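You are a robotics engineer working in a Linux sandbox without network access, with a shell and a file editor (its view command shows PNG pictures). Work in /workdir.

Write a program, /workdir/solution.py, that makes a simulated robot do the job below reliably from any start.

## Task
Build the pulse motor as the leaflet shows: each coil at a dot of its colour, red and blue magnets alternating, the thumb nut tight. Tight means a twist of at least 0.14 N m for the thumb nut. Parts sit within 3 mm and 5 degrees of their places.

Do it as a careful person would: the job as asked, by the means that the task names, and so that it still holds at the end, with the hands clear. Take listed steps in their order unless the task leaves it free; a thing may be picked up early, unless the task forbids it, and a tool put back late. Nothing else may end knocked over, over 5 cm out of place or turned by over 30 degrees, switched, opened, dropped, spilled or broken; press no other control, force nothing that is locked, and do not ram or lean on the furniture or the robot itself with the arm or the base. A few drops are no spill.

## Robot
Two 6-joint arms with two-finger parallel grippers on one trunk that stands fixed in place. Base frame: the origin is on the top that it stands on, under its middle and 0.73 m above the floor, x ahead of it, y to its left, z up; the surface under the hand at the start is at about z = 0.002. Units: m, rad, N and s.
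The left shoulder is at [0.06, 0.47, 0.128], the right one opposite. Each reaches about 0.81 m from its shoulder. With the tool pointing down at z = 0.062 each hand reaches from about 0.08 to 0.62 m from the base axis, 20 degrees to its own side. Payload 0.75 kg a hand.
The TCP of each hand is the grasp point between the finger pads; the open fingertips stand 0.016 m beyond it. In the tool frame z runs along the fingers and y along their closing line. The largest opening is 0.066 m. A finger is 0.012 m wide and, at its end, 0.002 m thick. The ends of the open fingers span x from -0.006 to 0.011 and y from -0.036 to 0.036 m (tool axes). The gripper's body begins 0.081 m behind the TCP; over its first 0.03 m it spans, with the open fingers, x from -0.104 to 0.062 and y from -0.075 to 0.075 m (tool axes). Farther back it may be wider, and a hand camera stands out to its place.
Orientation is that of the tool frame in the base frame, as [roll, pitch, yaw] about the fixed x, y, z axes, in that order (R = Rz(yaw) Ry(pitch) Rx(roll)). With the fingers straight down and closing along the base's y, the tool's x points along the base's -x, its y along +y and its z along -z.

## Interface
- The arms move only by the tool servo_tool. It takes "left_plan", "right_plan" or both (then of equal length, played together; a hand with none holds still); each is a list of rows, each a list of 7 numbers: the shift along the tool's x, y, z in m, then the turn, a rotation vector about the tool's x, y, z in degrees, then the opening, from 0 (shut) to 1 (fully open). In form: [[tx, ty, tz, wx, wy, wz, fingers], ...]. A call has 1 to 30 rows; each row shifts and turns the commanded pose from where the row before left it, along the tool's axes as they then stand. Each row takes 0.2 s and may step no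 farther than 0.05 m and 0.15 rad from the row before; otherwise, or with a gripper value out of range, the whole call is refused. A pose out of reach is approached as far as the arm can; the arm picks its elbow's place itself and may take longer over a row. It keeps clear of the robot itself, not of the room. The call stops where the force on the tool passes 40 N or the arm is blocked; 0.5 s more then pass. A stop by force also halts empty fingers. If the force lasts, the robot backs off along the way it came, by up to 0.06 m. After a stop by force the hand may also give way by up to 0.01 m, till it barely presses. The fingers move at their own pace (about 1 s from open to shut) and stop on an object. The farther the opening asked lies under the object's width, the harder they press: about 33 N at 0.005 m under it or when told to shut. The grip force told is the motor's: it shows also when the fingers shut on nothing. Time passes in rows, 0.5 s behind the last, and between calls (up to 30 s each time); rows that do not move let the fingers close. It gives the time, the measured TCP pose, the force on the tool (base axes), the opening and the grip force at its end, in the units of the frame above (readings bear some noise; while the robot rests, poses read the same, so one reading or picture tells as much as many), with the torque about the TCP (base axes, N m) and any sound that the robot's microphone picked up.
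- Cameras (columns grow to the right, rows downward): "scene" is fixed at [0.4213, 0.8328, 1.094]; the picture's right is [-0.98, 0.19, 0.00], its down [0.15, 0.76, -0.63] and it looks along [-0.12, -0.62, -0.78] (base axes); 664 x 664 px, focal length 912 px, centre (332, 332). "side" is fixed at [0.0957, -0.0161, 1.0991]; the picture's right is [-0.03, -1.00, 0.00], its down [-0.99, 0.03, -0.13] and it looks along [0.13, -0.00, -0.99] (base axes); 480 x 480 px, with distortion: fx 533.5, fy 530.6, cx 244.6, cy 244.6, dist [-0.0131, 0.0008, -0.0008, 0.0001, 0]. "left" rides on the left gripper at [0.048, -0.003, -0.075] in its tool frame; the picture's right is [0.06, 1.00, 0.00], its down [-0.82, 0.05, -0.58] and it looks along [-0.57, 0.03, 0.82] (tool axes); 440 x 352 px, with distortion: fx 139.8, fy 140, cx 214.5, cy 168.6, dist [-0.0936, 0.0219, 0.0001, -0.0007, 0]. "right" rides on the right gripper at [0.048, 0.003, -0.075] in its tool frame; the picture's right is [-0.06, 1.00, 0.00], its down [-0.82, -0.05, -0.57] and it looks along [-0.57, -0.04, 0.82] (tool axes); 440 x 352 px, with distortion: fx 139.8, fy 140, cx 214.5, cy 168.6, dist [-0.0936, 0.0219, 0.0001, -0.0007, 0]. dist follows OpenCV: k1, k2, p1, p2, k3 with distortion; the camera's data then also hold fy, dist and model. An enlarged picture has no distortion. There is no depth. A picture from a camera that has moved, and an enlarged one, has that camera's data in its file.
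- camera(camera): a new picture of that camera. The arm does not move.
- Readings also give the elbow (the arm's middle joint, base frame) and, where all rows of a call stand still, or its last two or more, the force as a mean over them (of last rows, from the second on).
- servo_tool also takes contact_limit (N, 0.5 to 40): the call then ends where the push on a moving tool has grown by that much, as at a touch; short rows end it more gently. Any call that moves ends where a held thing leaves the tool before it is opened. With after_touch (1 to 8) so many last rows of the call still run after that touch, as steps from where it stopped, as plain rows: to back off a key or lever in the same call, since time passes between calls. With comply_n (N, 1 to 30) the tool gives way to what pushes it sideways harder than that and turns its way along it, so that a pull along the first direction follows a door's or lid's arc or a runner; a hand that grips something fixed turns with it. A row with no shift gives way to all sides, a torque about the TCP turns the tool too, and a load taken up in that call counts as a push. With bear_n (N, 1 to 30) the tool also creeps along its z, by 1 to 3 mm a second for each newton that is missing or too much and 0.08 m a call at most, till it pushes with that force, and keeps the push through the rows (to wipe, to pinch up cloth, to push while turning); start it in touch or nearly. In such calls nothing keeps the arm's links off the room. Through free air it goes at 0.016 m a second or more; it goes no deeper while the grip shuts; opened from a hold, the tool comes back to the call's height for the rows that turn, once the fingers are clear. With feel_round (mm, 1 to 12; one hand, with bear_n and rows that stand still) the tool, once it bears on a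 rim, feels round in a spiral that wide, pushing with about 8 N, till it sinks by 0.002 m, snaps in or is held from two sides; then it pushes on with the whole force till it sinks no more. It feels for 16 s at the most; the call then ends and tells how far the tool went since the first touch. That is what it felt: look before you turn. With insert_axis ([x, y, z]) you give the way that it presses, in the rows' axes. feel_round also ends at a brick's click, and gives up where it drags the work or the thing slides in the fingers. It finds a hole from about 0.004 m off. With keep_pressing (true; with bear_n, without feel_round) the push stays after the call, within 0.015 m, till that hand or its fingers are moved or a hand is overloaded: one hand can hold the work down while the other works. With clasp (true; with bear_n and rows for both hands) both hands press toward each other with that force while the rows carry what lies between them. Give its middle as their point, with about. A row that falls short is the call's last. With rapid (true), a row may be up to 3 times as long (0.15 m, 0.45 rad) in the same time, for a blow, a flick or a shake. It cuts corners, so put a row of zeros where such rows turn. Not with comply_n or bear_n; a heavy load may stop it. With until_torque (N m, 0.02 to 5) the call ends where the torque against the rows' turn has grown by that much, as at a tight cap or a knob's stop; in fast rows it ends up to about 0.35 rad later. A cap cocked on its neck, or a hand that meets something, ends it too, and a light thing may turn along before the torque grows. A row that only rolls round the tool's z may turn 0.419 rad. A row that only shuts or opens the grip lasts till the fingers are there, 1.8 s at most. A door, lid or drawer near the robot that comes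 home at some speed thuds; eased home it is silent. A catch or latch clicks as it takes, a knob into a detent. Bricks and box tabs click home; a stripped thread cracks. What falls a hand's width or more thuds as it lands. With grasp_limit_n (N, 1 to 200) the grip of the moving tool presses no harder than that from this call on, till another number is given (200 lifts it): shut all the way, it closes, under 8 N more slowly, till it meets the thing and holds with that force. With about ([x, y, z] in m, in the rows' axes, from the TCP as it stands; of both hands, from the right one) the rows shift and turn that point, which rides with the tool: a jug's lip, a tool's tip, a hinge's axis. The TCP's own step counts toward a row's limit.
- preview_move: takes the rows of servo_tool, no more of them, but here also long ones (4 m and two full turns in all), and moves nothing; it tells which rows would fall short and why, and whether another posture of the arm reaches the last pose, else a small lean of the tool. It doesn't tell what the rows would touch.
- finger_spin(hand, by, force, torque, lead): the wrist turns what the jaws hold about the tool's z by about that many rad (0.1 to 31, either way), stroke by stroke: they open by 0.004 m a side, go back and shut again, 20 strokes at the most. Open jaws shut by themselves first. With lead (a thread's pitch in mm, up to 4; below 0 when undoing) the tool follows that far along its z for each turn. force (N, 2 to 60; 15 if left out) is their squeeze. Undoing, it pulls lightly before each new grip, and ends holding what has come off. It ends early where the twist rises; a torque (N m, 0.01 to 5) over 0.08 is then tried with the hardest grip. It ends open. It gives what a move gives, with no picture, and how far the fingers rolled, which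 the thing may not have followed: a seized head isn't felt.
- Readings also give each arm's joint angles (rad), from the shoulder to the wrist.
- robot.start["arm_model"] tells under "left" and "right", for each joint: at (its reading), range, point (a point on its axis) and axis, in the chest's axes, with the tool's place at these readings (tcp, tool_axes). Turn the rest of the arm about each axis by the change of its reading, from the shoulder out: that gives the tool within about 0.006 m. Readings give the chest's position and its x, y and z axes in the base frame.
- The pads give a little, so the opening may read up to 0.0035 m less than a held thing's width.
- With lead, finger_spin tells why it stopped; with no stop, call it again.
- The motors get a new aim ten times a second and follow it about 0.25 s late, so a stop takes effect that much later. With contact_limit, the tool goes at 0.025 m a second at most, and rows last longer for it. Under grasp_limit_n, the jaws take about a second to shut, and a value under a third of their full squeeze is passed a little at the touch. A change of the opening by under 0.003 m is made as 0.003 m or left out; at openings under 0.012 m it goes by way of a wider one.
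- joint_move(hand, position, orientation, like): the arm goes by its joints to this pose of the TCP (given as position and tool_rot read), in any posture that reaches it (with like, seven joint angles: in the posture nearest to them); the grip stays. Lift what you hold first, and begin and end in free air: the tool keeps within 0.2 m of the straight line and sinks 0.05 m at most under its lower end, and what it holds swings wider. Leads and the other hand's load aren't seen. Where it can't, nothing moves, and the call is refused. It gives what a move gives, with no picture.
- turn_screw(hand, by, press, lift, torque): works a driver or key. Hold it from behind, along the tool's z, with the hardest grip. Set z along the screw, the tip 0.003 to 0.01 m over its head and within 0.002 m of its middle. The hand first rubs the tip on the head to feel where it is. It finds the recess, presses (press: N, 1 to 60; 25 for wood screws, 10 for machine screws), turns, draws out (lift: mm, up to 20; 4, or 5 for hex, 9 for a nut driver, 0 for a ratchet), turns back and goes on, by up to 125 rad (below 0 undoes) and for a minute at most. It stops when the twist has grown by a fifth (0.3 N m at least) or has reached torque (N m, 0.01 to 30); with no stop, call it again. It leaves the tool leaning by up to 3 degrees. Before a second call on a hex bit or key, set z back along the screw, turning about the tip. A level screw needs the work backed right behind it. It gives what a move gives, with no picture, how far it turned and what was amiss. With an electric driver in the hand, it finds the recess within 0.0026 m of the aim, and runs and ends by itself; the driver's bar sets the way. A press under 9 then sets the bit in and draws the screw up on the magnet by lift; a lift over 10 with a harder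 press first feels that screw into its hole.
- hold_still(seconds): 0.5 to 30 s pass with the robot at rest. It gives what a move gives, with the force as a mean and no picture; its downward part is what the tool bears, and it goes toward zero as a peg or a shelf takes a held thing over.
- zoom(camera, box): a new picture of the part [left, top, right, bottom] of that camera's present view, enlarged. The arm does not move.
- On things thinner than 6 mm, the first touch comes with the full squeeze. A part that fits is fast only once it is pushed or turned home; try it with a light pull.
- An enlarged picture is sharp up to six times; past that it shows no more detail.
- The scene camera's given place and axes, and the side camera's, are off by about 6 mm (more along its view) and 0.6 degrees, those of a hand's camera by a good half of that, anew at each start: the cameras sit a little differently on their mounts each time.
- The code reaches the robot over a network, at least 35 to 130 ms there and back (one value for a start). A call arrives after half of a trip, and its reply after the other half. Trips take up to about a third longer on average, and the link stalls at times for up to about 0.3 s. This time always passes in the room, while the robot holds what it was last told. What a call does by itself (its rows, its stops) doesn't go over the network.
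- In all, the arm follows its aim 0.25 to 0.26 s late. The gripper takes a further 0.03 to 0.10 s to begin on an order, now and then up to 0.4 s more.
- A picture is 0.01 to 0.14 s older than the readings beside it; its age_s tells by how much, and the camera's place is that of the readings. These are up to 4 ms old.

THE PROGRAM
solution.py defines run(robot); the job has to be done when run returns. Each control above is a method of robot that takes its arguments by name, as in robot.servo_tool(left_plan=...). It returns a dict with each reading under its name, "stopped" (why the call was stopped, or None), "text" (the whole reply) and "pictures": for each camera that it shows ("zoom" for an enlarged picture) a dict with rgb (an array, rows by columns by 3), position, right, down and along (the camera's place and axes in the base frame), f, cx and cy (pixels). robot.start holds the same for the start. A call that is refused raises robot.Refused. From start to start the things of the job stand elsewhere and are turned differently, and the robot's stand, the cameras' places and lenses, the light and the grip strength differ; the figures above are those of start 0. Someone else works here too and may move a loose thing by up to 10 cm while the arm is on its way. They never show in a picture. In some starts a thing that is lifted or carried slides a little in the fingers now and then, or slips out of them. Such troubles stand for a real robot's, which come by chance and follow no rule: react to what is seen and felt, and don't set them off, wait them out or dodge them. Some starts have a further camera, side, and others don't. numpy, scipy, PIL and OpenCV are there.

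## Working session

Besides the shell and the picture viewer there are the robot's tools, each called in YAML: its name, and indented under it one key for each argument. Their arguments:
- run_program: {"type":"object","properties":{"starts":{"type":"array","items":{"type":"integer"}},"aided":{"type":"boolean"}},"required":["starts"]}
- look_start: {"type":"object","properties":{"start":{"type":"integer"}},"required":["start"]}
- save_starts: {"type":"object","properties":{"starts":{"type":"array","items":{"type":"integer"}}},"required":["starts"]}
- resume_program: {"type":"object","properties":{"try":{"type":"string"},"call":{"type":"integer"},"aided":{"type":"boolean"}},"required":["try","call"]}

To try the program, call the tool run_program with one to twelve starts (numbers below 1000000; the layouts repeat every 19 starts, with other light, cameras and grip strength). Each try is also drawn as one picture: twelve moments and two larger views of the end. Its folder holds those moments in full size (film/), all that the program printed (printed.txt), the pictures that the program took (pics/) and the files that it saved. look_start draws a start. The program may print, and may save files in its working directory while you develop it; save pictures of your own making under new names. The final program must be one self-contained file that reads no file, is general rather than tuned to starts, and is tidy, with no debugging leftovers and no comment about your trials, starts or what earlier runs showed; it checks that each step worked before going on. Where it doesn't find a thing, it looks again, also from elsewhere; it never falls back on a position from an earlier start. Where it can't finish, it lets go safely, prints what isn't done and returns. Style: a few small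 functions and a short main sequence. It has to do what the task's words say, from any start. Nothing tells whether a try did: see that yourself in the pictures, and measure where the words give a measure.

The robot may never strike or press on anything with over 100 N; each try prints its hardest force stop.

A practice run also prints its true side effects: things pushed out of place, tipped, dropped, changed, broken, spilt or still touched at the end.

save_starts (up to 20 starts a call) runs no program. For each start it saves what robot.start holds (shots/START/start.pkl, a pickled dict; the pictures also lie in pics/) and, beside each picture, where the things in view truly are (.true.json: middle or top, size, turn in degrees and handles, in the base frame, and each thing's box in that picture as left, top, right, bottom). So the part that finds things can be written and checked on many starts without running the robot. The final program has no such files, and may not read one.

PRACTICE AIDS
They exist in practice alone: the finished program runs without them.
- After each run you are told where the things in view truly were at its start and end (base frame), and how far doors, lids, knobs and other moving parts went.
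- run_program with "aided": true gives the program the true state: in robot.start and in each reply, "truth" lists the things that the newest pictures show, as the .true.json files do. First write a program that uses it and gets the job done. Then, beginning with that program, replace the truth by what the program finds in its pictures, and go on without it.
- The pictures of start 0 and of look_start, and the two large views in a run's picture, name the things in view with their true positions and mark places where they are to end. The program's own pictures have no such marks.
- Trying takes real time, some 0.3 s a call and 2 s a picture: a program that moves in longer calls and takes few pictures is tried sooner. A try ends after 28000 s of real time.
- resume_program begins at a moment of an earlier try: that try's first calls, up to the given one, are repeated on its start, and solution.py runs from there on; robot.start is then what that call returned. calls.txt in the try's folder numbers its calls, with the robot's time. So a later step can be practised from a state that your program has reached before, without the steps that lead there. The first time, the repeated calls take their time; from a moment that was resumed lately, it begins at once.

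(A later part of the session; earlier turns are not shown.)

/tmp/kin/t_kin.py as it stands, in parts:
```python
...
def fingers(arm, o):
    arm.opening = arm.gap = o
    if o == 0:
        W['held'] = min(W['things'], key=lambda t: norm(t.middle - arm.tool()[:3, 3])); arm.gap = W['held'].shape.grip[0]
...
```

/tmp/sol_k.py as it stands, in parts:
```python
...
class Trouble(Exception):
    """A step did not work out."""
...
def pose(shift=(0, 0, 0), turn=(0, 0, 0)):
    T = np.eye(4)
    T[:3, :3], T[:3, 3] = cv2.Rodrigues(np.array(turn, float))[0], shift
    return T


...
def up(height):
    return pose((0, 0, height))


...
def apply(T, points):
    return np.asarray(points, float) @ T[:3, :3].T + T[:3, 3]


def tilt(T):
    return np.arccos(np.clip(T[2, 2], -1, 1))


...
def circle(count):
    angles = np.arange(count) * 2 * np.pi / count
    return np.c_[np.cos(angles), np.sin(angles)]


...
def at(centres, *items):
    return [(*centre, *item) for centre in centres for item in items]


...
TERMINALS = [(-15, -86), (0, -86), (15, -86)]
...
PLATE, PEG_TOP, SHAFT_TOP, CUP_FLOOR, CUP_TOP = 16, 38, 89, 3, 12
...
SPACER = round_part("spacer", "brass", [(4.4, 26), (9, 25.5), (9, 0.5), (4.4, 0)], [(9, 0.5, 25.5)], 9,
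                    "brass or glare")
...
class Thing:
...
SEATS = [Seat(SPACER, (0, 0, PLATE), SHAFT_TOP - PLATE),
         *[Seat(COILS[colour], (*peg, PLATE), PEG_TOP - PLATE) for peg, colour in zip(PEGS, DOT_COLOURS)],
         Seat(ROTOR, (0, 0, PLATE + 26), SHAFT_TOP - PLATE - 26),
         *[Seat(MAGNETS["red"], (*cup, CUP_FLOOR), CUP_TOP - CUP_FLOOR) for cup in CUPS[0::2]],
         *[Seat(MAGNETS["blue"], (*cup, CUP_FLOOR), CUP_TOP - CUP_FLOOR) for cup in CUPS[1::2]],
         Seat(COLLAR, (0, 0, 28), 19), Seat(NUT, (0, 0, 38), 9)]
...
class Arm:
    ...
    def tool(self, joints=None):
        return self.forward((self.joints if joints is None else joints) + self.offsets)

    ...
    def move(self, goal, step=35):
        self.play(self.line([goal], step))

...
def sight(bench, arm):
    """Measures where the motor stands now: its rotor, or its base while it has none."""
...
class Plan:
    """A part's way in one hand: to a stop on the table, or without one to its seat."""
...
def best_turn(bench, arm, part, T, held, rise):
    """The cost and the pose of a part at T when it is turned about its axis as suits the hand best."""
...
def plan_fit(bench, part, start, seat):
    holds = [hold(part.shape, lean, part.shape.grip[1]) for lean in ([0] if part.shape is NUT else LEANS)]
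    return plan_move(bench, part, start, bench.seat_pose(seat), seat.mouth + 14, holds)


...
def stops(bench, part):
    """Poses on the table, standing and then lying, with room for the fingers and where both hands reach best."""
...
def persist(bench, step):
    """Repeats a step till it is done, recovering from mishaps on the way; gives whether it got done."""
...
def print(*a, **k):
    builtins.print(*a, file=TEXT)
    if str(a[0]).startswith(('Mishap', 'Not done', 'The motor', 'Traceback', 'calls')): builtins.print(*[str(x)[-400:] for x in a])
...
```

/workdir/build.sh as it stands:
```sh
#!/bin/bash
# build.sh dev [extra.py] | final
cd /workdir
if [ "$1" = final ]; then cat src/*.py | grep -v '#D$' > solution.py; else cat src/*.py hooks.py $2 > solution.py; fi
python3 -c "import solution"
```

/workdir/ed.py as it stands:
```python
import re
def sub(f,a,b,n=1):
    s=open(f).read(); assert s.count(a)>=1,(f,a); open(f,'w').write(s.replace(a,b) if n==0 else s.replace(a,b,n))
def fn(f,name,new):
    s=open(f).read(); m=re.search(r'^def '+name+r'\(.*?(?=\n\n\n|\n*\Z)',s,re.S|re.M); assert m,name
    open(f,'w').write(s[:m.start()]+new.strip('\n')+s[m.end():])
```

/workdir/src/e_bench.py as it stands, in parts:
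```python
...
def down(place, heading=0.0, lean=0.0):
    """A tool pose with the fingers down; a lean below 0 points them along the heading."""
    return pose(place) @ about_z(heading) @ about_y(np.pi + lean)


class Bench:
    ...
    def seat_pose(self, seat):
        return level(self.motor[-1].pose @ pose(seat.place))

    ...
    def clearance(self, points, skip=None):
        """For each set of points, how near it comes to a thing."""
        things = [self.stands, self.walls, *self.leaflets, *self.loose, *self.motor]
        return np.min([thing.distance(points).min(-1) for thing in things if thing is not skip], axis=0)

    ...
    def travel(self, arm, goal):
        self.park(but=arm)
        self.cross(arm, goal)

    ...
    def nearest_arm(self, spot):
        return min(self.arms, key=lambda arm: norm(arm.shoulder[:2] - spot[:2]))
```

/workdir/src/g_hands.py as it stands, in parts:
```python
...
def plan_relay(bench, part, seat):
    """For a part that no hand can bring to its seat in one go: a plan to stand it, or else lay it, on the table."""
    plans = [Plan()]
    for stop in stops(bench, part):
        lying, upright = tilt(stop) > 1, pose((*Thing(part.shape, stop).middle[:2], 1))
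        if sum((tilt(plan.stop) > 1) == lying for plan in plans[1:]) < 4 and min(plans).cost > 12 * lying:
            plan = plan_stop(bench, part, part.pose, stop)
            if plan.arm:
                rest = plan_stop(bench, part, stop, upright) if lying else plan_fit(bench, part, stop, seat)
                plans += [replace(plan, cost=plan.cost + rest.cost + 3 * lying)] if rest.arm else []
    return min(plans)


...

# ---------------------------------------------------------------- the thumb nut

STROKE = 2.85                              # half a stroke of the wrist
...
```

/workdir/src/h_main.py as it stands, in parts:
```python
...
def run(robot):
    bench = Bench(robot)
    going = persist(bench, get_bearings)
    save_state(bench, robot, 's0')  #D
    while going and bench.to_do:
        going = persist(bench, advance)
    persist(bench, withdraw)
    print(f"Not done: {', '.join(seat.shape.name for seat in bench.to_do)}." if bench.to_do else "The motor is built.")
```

```bash
cd /workdir && rm -f x_res.py && cat > /tmp/e7.py <<'EOF'
import sys,re; sys.path.insert(0,'/workdir')
from ed import *
A,B,C,D,E,F,G,H = ['src/'+n+'.py' for n in 'a_geom b_parts c_vision d_arm e_bench f_find g_hands h_main'.split()]
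sub(G,'''    plans = [Plan()]
    for stop in stops(bench, part):
''','''    plans = [Plan()]
    for stop in [stop for stop in stops(bench, part) if tilt(stop) < 1 or tilt(part.pose) > 0.3]:
''')
sub(G,'''# ---------------------------------------------------------------- the thumb nut
''','''def slide_base(bench, shift):
    """Takes the bare base by its shaft, where the spacer is to go, and slides it over the table."""
    grip = Thing(SPACER, bench.seat_pose(SEATS[0]))
    plan = plan_fit(bench, grip, grip.pose, SEATS[0])
    if not plan.arm:
        raise Trouble("no hand can get at the base")
    arm, grasp = plan.arm, best_turn(bench, plan.arm, grip, grip.pose, plan.held, 80)[1] @ inv(plan.held)
    arm.opening = 28
    bench.travel(arm, up(80) @ grasp)
    arm.move(grasp, 10)
    arm.fingers(0)
    arm.move(pose(shift) @ grasp, 3)
    print('  slid', shift, arm.tool()[:3, 3] - grasp[:3, 3], arm.reply[arm.side + '_wrist_force'], arm.gap)  #D
    arm.move(arm.tool())
    arm.fingers(28)
    arm.move(up(80) @ arm.tool(), 12)
    sight(bench, arm)


def draw_near(bench):
    """Sees to it that a hand can stand upright over the shaft, as the nut needs; gives whether that is settled."""
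    base = bench.motor[0]

    def leeway(shift):
        return max(arm.leeway(down(base.pose[:3, 3] + shift + (0, 0, SHAFT_TOP + 35))) for arm in bench.arms)

    if leeway(0) < 0.03:
        sight(bench, bench.nearest_arm(base.middle))
        rim = apply(base.pose, at([*78 * circle(48), *1.12 * np.array(TERMINALS)], (8,)))
        for shift in sorted(np.mgrid[-80:1:5, -80:81:5, 0:1].reshape(3, -1).T, key=norm):
            if leeway(shift) > 0.22 and bench.clearance(rim + np.linspace(0.3, 1, 5)[:, None, None] * shift, base).min() > 3:
                slide_base(bench, shift)
                return leeway(0) > 0.03
    return True


# ---------------------------------------------------------------- the thumb nut
''')
sub(H,'going = persist(bench, get_bearings)','going = persist(bench, get_bearings) and persist(bench, draw_near)')
EOF
python3 /tmp/e7.py && ./build.sh dev && cat > x_far.py <<'EOF'

# ---- practice only: push the base out of reach first
_draw_near = draw_near; PUSHED = []
def draw_near(bench):
    if not PUSHED:
        PUSHED.append(1); base = bench.motor[0]
        rim = apply(base.pose, at([*78 * circle(48), *1.12 * np.array(TERMINALS)], (8,)))
        ok = [s for s in np.mgrid[0:101:5, -100:101:5, 0:1].reshape(3, -1).T if norm(s) <= 100 and bench.clearance(rim + np.linspace(0.1, 1, 10)[:, None, None] * s, base).min() > 8]
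        s = max(ok, key=lambda s: min(norm((base.pose[:3, 3] + s - a.shoulder)[:2]) for a in bench.arms))
        builtins.print('push', base.pose[:3, 3], s); slide_base(bench, s * .5); slide_base(bench, s * .5); builtins.print('pushed', base.pose[:3, 3], min(norm((base.pose[:3, 3] - a.shoulder)[:2]) for a in bench.arms))
    r = _draw_near(bench); builtins.print('drawn', bench.motor[0].pose[:3, 3], r)
    if r: bench.to_do = []
    return r
EOF
./build.sh dev x_far.py; pkill -f t_kin.py; tail -n +84 /tmp/k3 | awk '{for(i=1;i<=NF;i++){if($i=="worst")w=$(i+1); if($i=="miss")m=$(i+1); if($i=="cost")c=$(i+1)}; if(w<-0.5||m>10||c>6||$0!~/ ok /)print}'
```

```text
113 18 base [398.0, 26.0] ok worst 0.5 rotor near collar miss 11 thumb nut reach left lw -0.04 lean 0.00 cost 3.6 collar False 0.2 relays 0 lean 0.2 28s
```

run_program:
  starts: [74,73,81]

```text
start 74: the program ran to its end; ended at 284 s after 139 calls; force stops 0; side effects: none; picture: runs/032_start74/film.png
truly, at the start (base frame, m): stator base middle [0.34, -0.056, 0.047], turned 0.0 degrees; yellow stator coil middle [0.174, 0.058, 0.011], turned -140.0 degrees; green stator coil middle [0.319, 0.216, 0.013], turned 147.0 degrees; white stator coil middle [0.298, 0.078, 0.013], turned 47.0 degrees; yellow stator coil middle [0.37, 0.124, 0.013], turned 40.0 degrees; green stator coil middle [0.3, 0.149, 0.013], turned 176.0 degrees; white stator coil middle [0.205, 0.174, 0.013], turned 166.0 degrees; brass spacer middle [0.418, 0.067, 0.015], turned -72.0 degrees; magnet rotor middle [0.359, -0.245, 0.016], turned 152.0 degrees; red magnet plug middle [0.123, -0.034, 0.012], turned 146.0 degrees; blue magnet plug middle [0.23, -0.076, 0.014], turned -34.0 degrees; red magnet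 plug middle [0.174, -0.052, 0.012], turned -87.0 degrees; blue magnet plug middle [0.153, -0.229, 0.012], turned 132.0 degrees; thrust collar middle [0.373, 0.19, 0.007], turned 134.0 degrees; thumb nut middle [0.346, 0.329, 0.01], turned 80.0 degrees; leaflet middle [0.625, -0.031, 0.133], turned -90.0 degrees
truly, at the end (base frame, m): stator base middle [0.393, -0.034, 0.047], turned 0.0 degrees; yellow stator coil middle [0.174, 0.058, 0.011], turned -140.0 degrees; green stator coil middle [0.319, 0.216, 0.013], turned 147.0 degrees; white stator coil middle [0.298, 0.078, 0.013], turned 47.0 degrees; yellow stator coil middle [0.37, 0.124, 0.013], turned 40.0 degrees; green stator coil middle [0.3, 0.149, 0.013], turned 176.0 degrees; white stator coil middle [0.205, 0.174, 0.013], turned 166.0 degrees; brass spacer middle [0.418, 0.067, 0.015], turned -72.0 degrees; magnet rotor middle [0.359, -0.245, 0.016], turned 152.0 degrees; red magnet plug middle [0.123, -0.034, 0.012], turned 146.0 degrees; blue magnet plug middle [0.23, -0.076, 0.014], turned -34.0 degrees; red magnet plug middle [0.174, -0.052, 0.012], turned -87.0 degrees; blue magnet plug middle [0.153, -0.229, 0.012], turned 132.0 degrees; thrust collar middle [0.373, 0.19, 0.007], turned 134.0 degrees; thumb nut middle [0.346, 0.329, 0.01], turned 80.0 degrees; voltmeter middle [0.303, 0.448, 0.014], turned -86.0 degrees
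push [346.33 -48.36   2.97] [90 20  0]
pushed [398.82 -24.5    4.01] 559.7685010457094
drawn [398.82 -24.5    4.01] True
The motor is built.
calls 139 pics 71 sim t 284.1 real 411 in calls 299

start 73: the program ran to its end; ended at 347 s after 154 calls; force stops 0; side effects: none; picture: runs/032_start73/film.png
truly, at the start (base frame, m): stator base middle [0.369, -0.024, 0.047], turned -93.0 degrees; yellow stator coil middle [0.233, 0.134, 0.013], turned -4.0 degrees; green stator coil middle [0.271, 0.229, 0.013], turned 156.0 degrees; white stator coil middle [0.465, 0.138, 0.013], turned -76.0 degrees; yellow stator coil middle [0.364, 0.281, 0.013], turned -141.0 degrees; green stator coil middle [0.156, 0.163, 0.011], turned 158.0 degrees; white stator coil middle [0.334, 0.181, 0.013], turned 154.0 degrees; brass spacer middle [0.141, 0.04, 0.013], turned -169.0 degrees; magnet rotor middle [0.406, -0.242, 0.016], turned -2.0 degrees; red magnet plug middle [0.246, -0.074, 0.014], turned 66.0 degrees; blue magnet plug middle [0.177, -0.037, 0.012], turned 133.0 degrees; red magnet plug middle [0.303, -0.163, 0.014], turned 179.0 degrees; blue magnet plug middle [0.255, -0.196, 0.014], turned 54.0 degrees; thrust collar middle [0.578, 0.251, 0.005], turned 152.0 degrees; thumb nut middle [0.455, 0.201, 0.011], turned 151.0 degrees; terminal nut middle [0.335, 0.38, 0.011], turned -90.0 degrees
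truly, at the end (base frame, m): stator base middle [0.392, 0.043, 0.047], turned -89.0 degrees; yellow stator coil middle [0.233, 0.134, 0.013], turned -4.0 degrees; green stator coil middle [0.271, 0.229, 0.013], turned 156.0 degrees; white stator coil middle [0.465, 0.138, 0.013], turned -76.0 degrees; yellow stator coil middle [0.364, 0.281, 0.013], turned -141.0 degrees; green stator coil middle [0.156, 0.163, 0.011], turned 158.0 degrees; white stator coil middle [0.334, 0.181, 0.013], turned 154.0 degrees; brass spacer middle [0.141, 0.04, 0.013], turned -169.0 degrees; magnet rotor middle [0.406, -0.242, 0.016], turned -2.0 degrees; red magnet plug middle [0.246, -0.074, 0.014], turned 66.0 degrees; blue magnet plug middle [0.177, -0.037, 0.012], turned 133.0 degrees; red magnet plug middle [0.303, -0.163, 0.014], turned 179.0 degrees; blue magnet plug middle [0.255, -0.196, 0.014], turned 54.0 degrees; thrust collar middle [0.578, 0.251, 0.005], turned 152.0 degrees; thumb nut middle [0.455, 0.201, 0.011], turned 151.0 degrees; bleed resistor middle [0.363, 0.448, 0.013], turned -95.0 degrees
push [376.54 -28.11   1.79] [60 30  0]
pushed [418.1    8.55   0.67] 584.0814151797393
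drawn [399.33  39.84   1.66] True
The motor is built.
calls 154 pics 69 sim t 346.5 real 484 in calls 344

start 81: the program ran to its end; ended at 328 s after 154 calls; force stops 0; side effects: none; picture: runs/032_start81/film.png
truly, at the start (base frame, m): stator base middle [0.347, 0.01, 0.047], turned -90.0 degrees; yellow stator coil middle [0.201, 0.196, 0.013], turned 76.0 degrees; green stator coil middle [0.339, 0.199, 0.013], turned -44.0 degrees; white stator coil middle [0.415, 0.148, 0.013], turned 8.0 degrees; yellow stator coil middle [0.4, 0.26, 0.013], turned 84.0 degrees; green stator coil middle [0.189, 0.123, 0.011], turned -98.0 degrees; white stator coil middle [0.276, 0.141, 0.013], turned -123.0 degrees; brass spacer middle [0.119, 0.264, 0.013], turned 154.0 degrees; magnet rotor middle [0.365, -0.237, 0.016], turned -78.0 degrees; red magnet plug middle [0.217, 0.027, 0.014], turned -101.0 degrees; blue magnet plug middle [0.223, -0.069, 0.014], turned 18.0 degrees; red magnet plug middle [0.253, -0.248, 0.014], turned -159.0 degrees; blue magnet plug middle [0.328, -0.37, 0.014], turned 134.0 degrees; thrust collar middle [0.359, 0.138, 0.007], turned -120.0 degrees; thumb nut middle [0.465, 0.259, 0.011], turned 61.0 degrees; terminal nut middle [0.335, 0.38, 0.011], turned -90.0 degrees
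truly, at the end (base frame, m): stator base middle [0.377, -0.025, 0.047], turned -78.0 degrees; yellow stator coil middle [0.201, 0.196, 0.013], turned 76.0 degrees; green stator coil middle [0.339, 0.199, 0.013], turned -44.0 degrees; white stator coil middle [0.415, 0.148, 0.013], turned 8.0 degrees; yellow stator coil middle [0.4, 0.26, 0.013], turned 84.0 degrees; green stator coil middle [0.189, 0.123, 0.011], turned -98.0 degrees; white stator coil middle [0.276, 0.141, 0.013], turned -123.0 degrees; brass spacer middle [0.119, 0.264, 0.013], turned 154.0 degrees; magnet rotor middle [0.365, -0.237, 0.016], turned -78.0 degrees; red magnet plug middle [0.217, 0.027, 0.014], turned -101.0 degrees; blue magnet plug middle [0.223, -0.069, 0.014], turned 18.0 degrees; red magnet plug middle [0.253, -0.248, 0.014], turned -159.0 degrees; blue magnet plug middle [0.328, -0.37, 0.014], turned 134.0 degrees; thrust collar middle [0.359, 0.138, 0.007], turned -120.0 degrees; thumb nut middle [0.465, 0.259, 0.011], turned 61.0 degrees; bleed resistor middle [0.363, 0.448, 0.013], turned -95.0 degrees
push [352.28   6.54   2.75] [70 -5  0]
pushed [388.68 -14.62   2.69] 561.4102873902361
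drawn [381.06 -26.4    2.69] True
The motor is built.
calls 154 pics 68 sim t 327.6 real 444 in calls 331
```

```bash
cd /workdir && ls && cat build.sh && wc -l src/*.py && cat src/g_hands.py
```

```text
ana1.py
ana10.py
ana11.py
ana12.py
ana13.py
ana14.py
ana2.py
ana3.py
ana4.py
ana5.py
ana6.py
ana7.py
ana8.py
ana9.py
bench_fit.py
build.sh
cal5.pkl
dev.py
ds.pkl
ds.py
ds2.pkl
ds2.py
ed.py
explib.py
hooks.py
ins.py
keep
kin.py
kin5.pkl
lay.py
mkres.py
mont.py
pics
q2.npy
q2.py
runs
rz.py
sh.py
shots
solution.py
src
start0
t_arm.py
t_cal.py
t_false.py
t_fit.py
t_geo.py
t_h.py
t_kin.py
t_kin2.py
t_lie.py
t_plan.py
t_r.py
t_wall.py
v
vis0.py
x.py
x_body.py
x_drop.py
x_far.py
x_nut.py
x_press.py
x_tw.py
x_twlib.py
#!/bin/bash
# build.sh dev [extra.py] | final
cd /workdir
if [ "$1" = final ]; then cat src/*.py | grep -v '#D$' > solution.py; else cat src/*.py hooks.py $2 > solution.py; fi
python3 -c "import solution"
   72 src/a_geom.py
  169 src/b_parts.py
  174 src/c_vision.py
  203 src/d_arm.py
   88 src/e_bench.py
  241 src/f_find.py
  352 src/g_hands.py
   92 src/h_main.py
 1391 total


# ---------------------------------------------------------------- choosing holds

LEANS = [0, -0.2, 0.2, -0.4, 0.4, -0.6, 0.6, -0.75, 0.75, -0.9, 0.9]


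@dataclass
class Plan:
    """A part's way in one hand: to a stop on the table, or without one to its seat."""
    cost: float = np.inf
    part: Thing = None
    arm: Arm = None
    held: np.ndarray = None
    stop: np.ndarray = None

    def __lt__(self, other):
        return self.cost < other.cost


def hold(shape, lean, tips):
    """The pose of a part in the tool's frame: between the pads, the nut on the axis that the wrist turns about."""
    centre = up(PAD[2]) if shape is NUT else pose(PAD)
    return centre @ about_y(np.pi - lean) @ up(-tips - 6 * abs(np.sin(lean)) - PAD[2] * abs(np.cos(lean)))


def slipped(held, swing, slide=0):
    """A hold after the part has swung between the pads and slid toward their tips."""
    return pose(PAD) @ pose((0, 0, slide), (0, swing, 0)) @ inv(pose(PAD)) @ held


def best_turn(bench, arm, part, T, held, rise):
    """The cost and the pose of a part at T when it is turned about its axis as suits the hand best."""
    options = []
    for turned in (T @ about_z(angle) for angle in TURNS):
        tool = turned @ inv(held)
        if abs(tool[2, 1]) < 0.2 and apply(tool, PALM)[:, 2].min() > 10:
            leeway = min(arm.leeway(tool), arm.leeway(up(rise) @ tool))
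            cost = 4 * max(0, 0.2 - leeway) + 8 * (leeway < 0) + 0.05 * abs(arm.inverse(tool) - arm.joints)[5]
            cost += abs(tool[2, 1]) + 1 + tool[2, 2] + 3 * arm.bumps_near(tool)
            options += [(cost, turned, tool)] * int(leeway > -0.1)
    if not options:
        return np.inf, T
    points = hand(part.shape.width(held) + 10, sweep=3)
    room = bench.clearance(np.array([apply(tool, points) for _, _, tool in options]), part)
    cramp = np.where(room > -2.5, 5 / (1 + np.clip(room, 0, 12)) - 8 * np.minimum(room, 0), np.inf)
    costs = [option[0] for option in options] + cramp
    return costs.min(), options[costs.argmin()][1]


def plan_move(bench, part, start, goal, rise, holds):
    """The cheapest plan that brings a part from one pose to another in one of these holds."""
    best = Plan()
    for held in holds:
        for arm in bench.arms:
            cost = 3 * (np.pi - tilt(held)) + 0.1 * (arm not in bench.out)
            for T, height in ((start, 35), (goal, rise)):
                if cost < best.cost:
                    cost += best_turn(bench, arm, part, T, held, height)[0]
            best = min(best, Plan(cost, part, arm, held))
    return best


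def plan_fit(bench, part, start, seat):
    holds = [hold(part.shape, lean, part.shape.grip[1]) for lean in ([0] if part.shape is NUT else LEANS)]
    return plan_move(bench, part, start, bench.seat_pose(seat), seat.mouth + 14, holds)


def plan_stop(bench, part, start, stop):
    """A plan to set a part on the table; where it is hemmed in, it is taken by its upper edge or by its ends."""
    shape = part.shape
    leans = LEANS if tilt(stop) < 1 else [side * lean for lean in (0.7, 0.9, 1.2, 1.57) for side in (1, -1)]
    holds = [hold(shape, lean, min(shape.grip[1], 4)) for lean in leans]
    holds += [held @ shape.flip for held in holds if tilt(stop) > 1]
    plan = plan_move(bench, part, start, stop, 35, holds)
    if plan.cost > 11:
        by_ends = [pose(PAD, (np.pi / 2, 0, 0)) @ pose((0, out * shape.radius, -shape.height / 2)) for out in (0.5, 1)]
        by_edge = [up(min(5, shape.height - 8)) @ held for held in holds]
        plan = min(plan, plan_move(bench, part, start, stop, 35, by_edge + by_ends))
    return replace(plan, stop=stop)


def stops(bench, part):
    """Poses on the table, standing and then lying, with room for the fingers and where both hands reach best."""
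    grid = np.mgrid[120:481:30, -240:241:30, 1:2].reshape(3, -1).T
    grid = grid[bench.clearance(grid[:, None] + (0, 0, 10), part) > part.shape.radius + 22]
    places = tiles_near(np.array([200, 0]), grid)[:30]
    return [pose(place) for place in places] + [part.shape.resting(place, np.pi / 2, heading)
                                                for place in places[::3] for heading in TURNS[::6]]


def plan_relay(bench, part, seat):
    """For a part that no hand can bring to its seat in one go: a plan to stand it, or else lay it, on the table."""
    plans = [Plan()]
    for stop in [stop for stop in stops(bench, part) if tilt(stop) < 1 or tilt(part.pose) > 0.3]:
        lying, upright = tilt(stop) > 1, pose((*Thing(part.shape, stop).middle[:2], 1))
        if sum((tilt(plan.stop) > 1) == lying for plan in plans[1:]) < 4 and min(plans).cost > 12 * lying:
            plan = plan_stop(bench, part, part.pose, stop)
            if plan.arm:
                rest = plan_stop(bench, part, stop, upright) if lying else plan_fit(bench, part, stop, seat)
                plans += [replace(plan, cost=plan.cost + rest.cost + 3 * lying)] if rest.arm else []
    return min(plans)


# ---------------------------------------------------------------- taking and placing parts

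def holds_on(arm):
    return arm.load is not None and arm.gap > arm.load.shape.width(arm.load.pose) - 6


def check_load(arm):
    """Measures how the part lies between the fingers."""
    shape, guess = arm.load.shape, arm.carried().pose
    if not holds_on(arm):
        raise Trouble(f"the {shape.name} is not in the hand")
    view = arm.look(around(guess, min(shape.radius, 22) + 7, -9, shape.height + 4))
    swings = (0, -0.1, 0.1, -0.2, 0.2) if shape is ROTOR else (0, -0.3, 0.3)
    guesses = [arm.tool() @ slipped(arm.load.pose, swing, slide) for slide in (0, -4, 4, 8) for swing in swings]
    T, quality = best_fit(view, shape, guesses, 6, (3, 3, 3, 0.1, 0.1, 0.1))
    if quality < 0.5:
        raise Trouble(f"the {shape.name} does not show in the hand")
    print('  load', twist(inv(pose(PAD)) @ inv(arm.tool()) @ T @ inv(arm.load.pose) @ pose(PAD)) * [1, 1, 1, 57, 57, 57], round(arm.gap, 1))  #D
    arm.load.pose = inv(arm.tool()) @ T


def reach(bench, arm, part, held):
    """Looks at a part from close above and brings the open fingers down beside it; gives the tool's pose there."""
    held = held @ inv(best_turn(bench, arm, part, part.pose, held, 35)[1]) @ part.pose
    width = part.shape.width(held)
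    room = bench.clearance(apply(part.pose @ inv(held), hand(width + 10)), part)
    arm.opening = width + float(np.clip(10 + 2 * room, 6, 12))
    bench.travel(arm, up(38 - part.shape.grip[1]) @ part.pose @ inv(held))
    bench.loose.remove(part)
    T = measure(arm, part.shape, heights(part.pose), 9, past=bench.motor)
    if T is None or tilt(inv(part.pose) @ T) > 0.35:
        raise Trouble(f"the {part.shape.name} is not where it was")
    print('  seen', twist(inv(part.pose) @ T) * [1, 1, 1, 57, 57, 57], T[:3, 3])  #D
    part.pose = steadied(T, 0.04)
    grasp = part.pose @ inv(held)
    grasp = up(max(0, part.low + 2 - apply(grasp, hand(arm.opening))[:, 2].min())) @ grasp
    arm.move(up(1.5) @ grasp, 8)
    if arm.settle(PAD, apply(grasp, PAD)) > 4:
        raise Trouble(f"the fingers do not get down beside the {part.shape.name}")
    print('  at', apply(inv(grasp) @ arm.tool(), PAD) - PAD)  #D
    return grasp


def height_over(arm, goal):
    return (arm.carried().pose - goal)[2, 3]


def sink(arm, goal, height):
    """Eases the held part down over the goal, pressing lightly at most; gives whether it got below that height."""
    behind = 0
    while height_over(arm, goal) > height and behind < (15 if arm.push < 10 else 6):
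        before = height_over(arm, goal)
        arm.nudge(arm.load.pose[:3, 3], goal[:3, 3] + (0, 0, before - 3))
        behind = max(0, behind + 2.4 - (before - height_over(arm, goal)))
        print('   sink', apply(arm.tool(), arm.load.pose[:3, 3]) - goal[:3, 3], arm.reply[arm.side + '_wrist_force'])  #D
    return height_over(arm, goal) <= height


def release(bench, arm, part, room):
    """Opens the hand by that much, draws it up and notes where the part then is."""
    grasp, arm.load = arm.tool(), None
    arm.fingers(part.shape.width(inv(grasp) @ part.pose) + room)
    arm.move(up(35) @ grasp, 12)
    T = measure(arm, part.shape, heights(part.pose), 6)
    if T is None:
        raise Trouble(f"the {part.shape.name} has not stayed where it was put")
    print('  placed', twist(inv(part.pose) @ T) * [1, 1, 1, 57, 57, 57], 'tilt %.1f' % np.degrees(tilt(T)))  #D
    part.pose = steadied(T, 0.04)
    bench.loose.append(part)


def lower(bench, arm, goal):
    """Stands the held part down at a pose just below it."""
    arm.move(up(3) @ goal @ inv(arm.load.pose), 6)
    sink(arm, goal, -4)
    release(bench, arm, arm.carried(), 14)


def take(bench, plan):
    """Grasps a part and lifts it a little; puts it back if it slides too far in the fingers."""
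    arm, part, grasp = plan.arm, plan.part, reach(bench, plan.arm, plan.part, plan.held)
    arm.fingers(0)
    if arm.gap > part.shape.width(plan.held) + 1.5:
        arm.fingers(arm.gap + 6)
        raise Trouble(f"the fingers have caught something besides the {part.shape.name}")
    arm.load = Thing(part.shape, inv(grasp) @ part.pose)
    arm.move(up(15) @ grasp, 8)
    check_load(arm)
    if norm(apply(grasp, arm.load.middle) - part.middle) > 6:
        lower(bench, arm, part.pose)
        raise Trouble(f"the {part.shape.name} slid in the fingers")


def set_down(bench, arm, places):
    """Sets the held part on the table in the handiest of these poses, askew if its hold allows no better."""
    part, options = arm.load, []
    for held in [slipped(part.pose, swing) for swing in (0, 0.1, -0.1, 0.25, -0.25)] + [hold(part.shape, 0, 4)]:
        for T in places:
            cost, goal = best_turn(bench, arm, part, T, held, 25)
            options.append((cost + 5 * tilt(T) + 25 * tilt(inv(held) @ part.pose), goal @ inv(held)))
    cost, tool = min(options, key=lambda option: option[0])
    if cost == np.inf:
        raise BadHold(f"the {part.shape.name} cannot be set down there")
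    goal = up(1 - apply(tool, arm.body())[:, 2].min()) @ tool @ part.pose
    bench.travel(arm, up(25) @ goal @ inv(part.pose))
    with suppress(Trouble):
        check_load(arm)
    lower(bench, arm, goal)


def present(bench, arm, seat):
    """Holds the part just over the mouth of its seat; gives the pose in which it is to end."""
    sight(bench, arm)
    host, height = bench.motor[-1], seat.mouth + 14
    cost, goal = best_turn(bench, arm, arm.load, bench.seat_pose(seat), arm.load.pose, height)
    if cost == np.inf:
        raise BadHold(f"the {seat.shape.name} cannot get to its seat in this hold")
    bench.travel(arm, up(height) @ goal @ inv(arm.load.pose))
    if seat.shape is NUT:
        back = -STROKE - arm.wound()
        arm.roll(back)
        goal = goal @ about_z(-back)
    T = measure(arm, host.shape, [host.pose], 4, least=0.35)
    print('  again', None if T is None else twist(inv(host.pose) @ T) * [1, 1, 1, 57, 57, 57], None if T is None else apply(T, seat.place) - goal[:3, 3])  #D
    if T is None or norm((apply(T, seat.place) - goal[:3, 3])[:2]) > 4:
        raise Trouble(f"the {host.shape.name} has moved")
    goal[:3, 3] = apply(up(-seat.mouth) @ T @ up(seat.mouth), seat.place)
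    check_load(arm)
    arm.move(up(seat.mouth + 3) @ goal @ inv(arm.load.pose), 3)
    return goal


def put(bench, arm, seat):
    """Slides the held part home and lets go of it."""
    goal = present(bench, arm, seat)
    if not sink(arm, goal, seat.mouth - 5):
        raise Trouble(f"the {seat.shape.name} does not slide on")
    arm.move(up(-2) @ goal @ inv(arm.load.pose), 6)
    if not sink(arm, goal, 1.5) and height_over(arm, goal) > 4:
        raise Trouble(f"the {seat.shape.name} does not go home")
    release(bench, arm, arm.carried(), 10 if any(seat.place[:2]) else 18)


def slide_base(bench, shift):
    """Takes the bare base by its shaft, where the spacer is to go, and slides it over the table."""
    grip = Thing(SPACER, bench.seat_pose(SEATS[0]))
    plan = plan_fit(bench, grip, grip.pose, SEATS[0])
    if not plan.arm:
        raise Trouble("no hand can get at the base")
    arm, grasp = plan.arm, best_turn(bench, plan.arm, grip, grip.pose, plan.held, 80)[1] @ inv(plan.held)
    arm.opening = 28
    bench.travel(arm, up(80) @ grasp)
    arm.move(grasp, 10)
    arm.fingers(0)
    arm.move(pose(shift) @ grasp, 3)
    print('  slid', shift, arm.tool()[:3, 3] - grasp[:3, 3], arm.reply[arm.side + '_wrist_force'], arm.gap)  #D
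    arm.move(arm.tool())
    arm.fingers(28)
    arm.move(up(80) @ arm.tool(), 12)
    sight(bench, arm)


def draw_near(bench):
    """Sees to it that a hand can stand upright over the shaft, as the nut needs; gives whether that is settled."""
    base = bench.motor[0]

    def leeway(shift):
        return max(arm.leeway(down(base.pose[:3, 3] + shift + (0, 0, SHAFT_TOP + 35))) for arm in bench.arms)

    if leeway(0) < 0.03:
        sight(bench, bench.nearest_arm(base.middle))
        rim = apply(base.pose, at([*78 * circle(48), *1.12 * np.array(TERMINALS)], (8,)))
        for shift in sorted(np.mgrid[-80:1:5, -80:81:5, 0:1].reshape(3, -1).T, key=norm):
            if leeway(shift) > 0.22 and bench.clearance(rim + np.linspace(0.3, 1, 5)[:, None, None] * shift, base).min() > 3:
                slide_base(bench, shift)
                return leeway(0) > 0.03
    return True


# ---------------------------------------------------------------- the thumb nut

STROKE = 2.85                              # half a stroke of the wrist
SNUG, TIGHT, WELL_TIGHT = 0.08, 0.2, 0.23  # twists in N m, with a margin for the friction in the wrist


def start_nut(bench, arm, seat):
    """Sets the held nut on the shaft, gives it a first turn and lets go of it."""
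    if tilt(arm.load.pose) < np.pi - 0.15:
        raise BadHold("the thumb nut lies askew in the fingers")
    goal = present(bench, arm, seat)
    arm.settle(arm.load.pose[:3, 3], apply(goal, (0, 0, seat.mouth + 3)))
    if not sink(arm, goal, seat.mouth - 0.5) and height_over(arm, goal) > seat.mouth + 3:
        raise Trouble("the thumb nut does not get down to the thread")
    nut, arm.load = arm.carried(), None
    arm.roll(2 * STROKE, 0.2, until_torque=SNUG)
    arm.move(arm.tool())
    release(bench, arm, nut, 14)


def regrip(arm, nut, held):
    """Winds the open hand back and shuts it on the nut; gives the torque that the wrist's own friction showed."""
    arm.fingers(NUT.grip[0] + 14)
    arm.roll(-STROKE - 0.05 - arm.wound())
    nut.pose = measure(arm, NUT, heights(level(nut.pose)), 6)
    if nut.pose is None:
        raise Trouble("the thumb nut is not where it was")
    grasp = level(arm.tool() @ held)
    grasp[:3, 3] = nut.pose[:3, 3]
    arm.move(grasp @ inv(held))
    arm.settle(held[:3, 3], nut.pose[:3, 3], 0.7)
    print('  grip off', apply(inv(arm.tool()), nut.pose[:3, 3]) - held[:3, 3], [(t['centre'][:2], t.get('turn_deg', t.get('yaw'))) for t in arm.robot.__dict__.get('truth', []) if t['name'] == 'stator base'])  #D
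    arm.roll(0.05)
    friction = arm.torque
    arm.fingers(0)
    arm.nudge(PAD, apply(up(-4) @ arm.tool(), PAD))  # else the thread would lift the base
    return friction


def wrench(arm, friction):
    """Twists the held nut on in small steps till it is well tight or the fingers slip; gives the twist reached."""
    readings, reached = [friction], 0
    while reached < WELL_TIGHT and len(readings) < 18:
        arm.roll(0.03)
        readings.append(arm.torque)
        reached = max(reached, np.mean(readings[-2:]) - friction)
    print('  twist', np.array(readings[1:]) - friction, 'gap %.1f' % arm.gap)  #D
    print(f"The thumb nut has taken a twist of {reached:.2f} N m.")
    return reached


def tighten(bench, nut, seat):
    """Runs the nut down in strokes, then twists it tight from behind the pads, where the fingers slip least."""
    plan, frictions, snug, tips = plan_fit(bench, nut, level(nut.pose), seat), [], False, -6.5
    if not plan.arm:
        raise Trouble("no hand can get at the thumb nut")
    arm = plan.arm
    reach(bench, arm, nut, plan.held)
    for _ in range(14):
        frictions.append(regrip(arm, nut, hold(NUT, 0, tips) if snug else plan.held))
        height, on_hub = (nut.pose - bench.seat_pose(seat))[2, 3], arm.gap > NUT.grip[0]
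        print('  nut', apply(inv(bench.seat_pose(seat)), nut.pose[:3, 3]), 'tilt %.1f' % np.degrees(tilt(nut.pose)), 'friction', frictions[-1], 'gap %.1f' % arm.gap, arm.reply[arm.side + '_grasp_force'], 'in tool', apply(inv(arm.tool()), nut.pose[:3, 3]), 'call', arm.robot.n)  #D
        if snug:
            if not on_hub and height < 4 and wrench(arm, np.mean(frictions)) > TIGHT:
                return release(bench, arm, nut, 14)
            tips += 2 if on_hub else -1
        if not on_hub:
            snug = not arm.roll(STROKE - arm.wound(), 0.4 if height > 4.5 else 0.1, until_torque=SNUG)
    raise Trouble("the thumb nut does not get tight")
```

```bash
cd /workdir && cat src/h_main.py; grep -h slid runs/032_*/log.txt
```

```text
# ---------------------------------------------------------------- the job

def sits(bench, part, seat):
    """Whether a part is on its seat; the nut may be anywhere along the thread."""
    x, y, z = (part.pose - bench.seat_pose(seat))[:3, 3]
    print('  sits', np.array([x, y, z])) if np.hypot(x, y) < 20 else None  #D
    return np.hypot(x, y) < 6 and -5 < z < (14 if part.shape is NUT else 4) and tilt(part.pose) < 0.2


def advance(bench):
    """Takes one step toward filling the next seat; gives whether it is filled."""
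    seat, arm = bench.to_do[0], next((arm for arm in bench.arms if arm.load), None)
    if arm is None:
        for part in bench.parts(seat.shape):
            if sits(bench, part, seat):
                if seat.shape is NUT:
                    tighten(bench, part, seat)
                bench.tick_off(part)
                save_state(bench, bench.arms[0].robot, 's%d' % len(bench.done))  #D
                return True
        if bench.lacks(seat.shape) and hunt(bench, seat.shape):
            return False
        arm = fetch(bench, seat)
    if arm.load:
        (start_nut if seat.shape is NUT else put)(bench, arm, seat)
    return False


def fetch(bench, seat):
    """Takes a part for the seat, and sets it down again if it needs another hold; gives the arm used."""
    on_motor = [part for part in bench.parts(seat.shape) if part.low > PLATE - 4]
    parts = on_motor or bench.parts(seat.shape)
    plan = min([plan_fit(bench, part, part.pose, seat) for part in parts], default=Plan())
    if plan.cost > 7:
        plan = min([plan] + [plan_relay(bench, part, seat) for part in parts])
    if not plan.arm:
        bench.loose = [thing for thing in bench.loose if thing not in parts]
        raise Trouble(f"no {seat.shape.name} is to be seen where a hand can get at it")
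    print(seat.shape.name, 'cost %.1f' % plan.cost, plan.arm.side, 'lean %.0f' % (180 - np.degrees(tilt(plan.held))), None if plan.stop is None else plan.stop[:3, 2:].T.ravel(), 'call', plan.arm.robot.n)  #D
    take(bench, plan)
    if plan.stop is not None:
        set_down(bench, plan.arm, [plan.stop])
    return plan.arm


def recover(bench, let_go):
    """After a mishap: lifts the hands clear and, if asked to let go, sets what they still hold on the table."""
    for arm in bench.out:
        arm.fingers(arm.opening)
        if not holds_on(arm):
            arm.load = None
            arm.fingers(arm.opening or arm.gap + 14)
        arm.move(up(max(0, CRUISE - apply(arm.tool(), arm.body())[:, 2].min())) @ arm.tool(), 12)
        if arm.load and let_go:
            set_down(bench, arm, stops(bench, arm.load))


def persist(bench, step):
    """Repeats a step till it is done, recovering from mishaps on the way; gives whether it got done."""
    mishaps, upset = 0, None
    for _ in range(20):
        try:
            if upset:
                recover(bench, let_go=mishaps % 3 == 0 or isinstance(upset, BadHold))
            upset = None
            if step(bench):
                return True
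        except (Trouble, ValueError, cv2.error) as trouble:
            print(f"Mishap: {trouble}.")
            print('   at call', bench.arms[0].robot.n); bench.arms[0].robot.camera(camera='scene'); save_state(bench, bench.arms[0].robot, 't%d' % bench.arms[0].robot.n)  #D
            mishaps, upset = mishaps + 1, trouble
            if mishaps == 8:
                break
    return False


def withdraw(bench):
    recover(bench, let_go=True)
    bench.park()
    return True


def run(robot):
    bench = Bench(robot)
    going = persist(bench, get_bearings) and persist(bench, draw_near)
    save_state(bench, robot, 's0')  #D
    while going and bench.to_do:
        going = persist(bench, advance)
    persist(bench, withdraw)
    print(f"Not done: {', '.join(seat.shape.name for seat in bench.to_do)}." if bench.to_do else "The motor is built.")
  slid [30. 15.  0.] [20.97 16.54 -6.88] [-10.1, -11.1, -2.2] 7.4
  slid [30. 15.  0.] [19.07 17.8  -5.16] [-11.3, -10.8, 0.7] 7.4
  slid [-15  35   0] [-20.37  30.52  -3.94] [5.4, -10.8, -4.9] 7.4
  slid [45. 10.  0.] [31.03 15.12 -4.8 ] [-9.7, -6.3, 0.0] 7.4
  slid [45. 10.  0.] [29.48 15.47 -5.91] [-12.7, -9.6, 0.1] 7.8
  slid [35.  -2.5  0. ] [ 15.24 -10.72  -1.52] [-11.9, 8.8, 2.0] 7.7
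  slid [35.  -2.5  0. ] [20.78 -8.95 -5.08] [-12.3, 9.4, -0.8] 7.6
  slid [ -5 -15   0] [ -9.07 -12.34  -5.02] [7.2, 11.2, -4.8] 7.7
```

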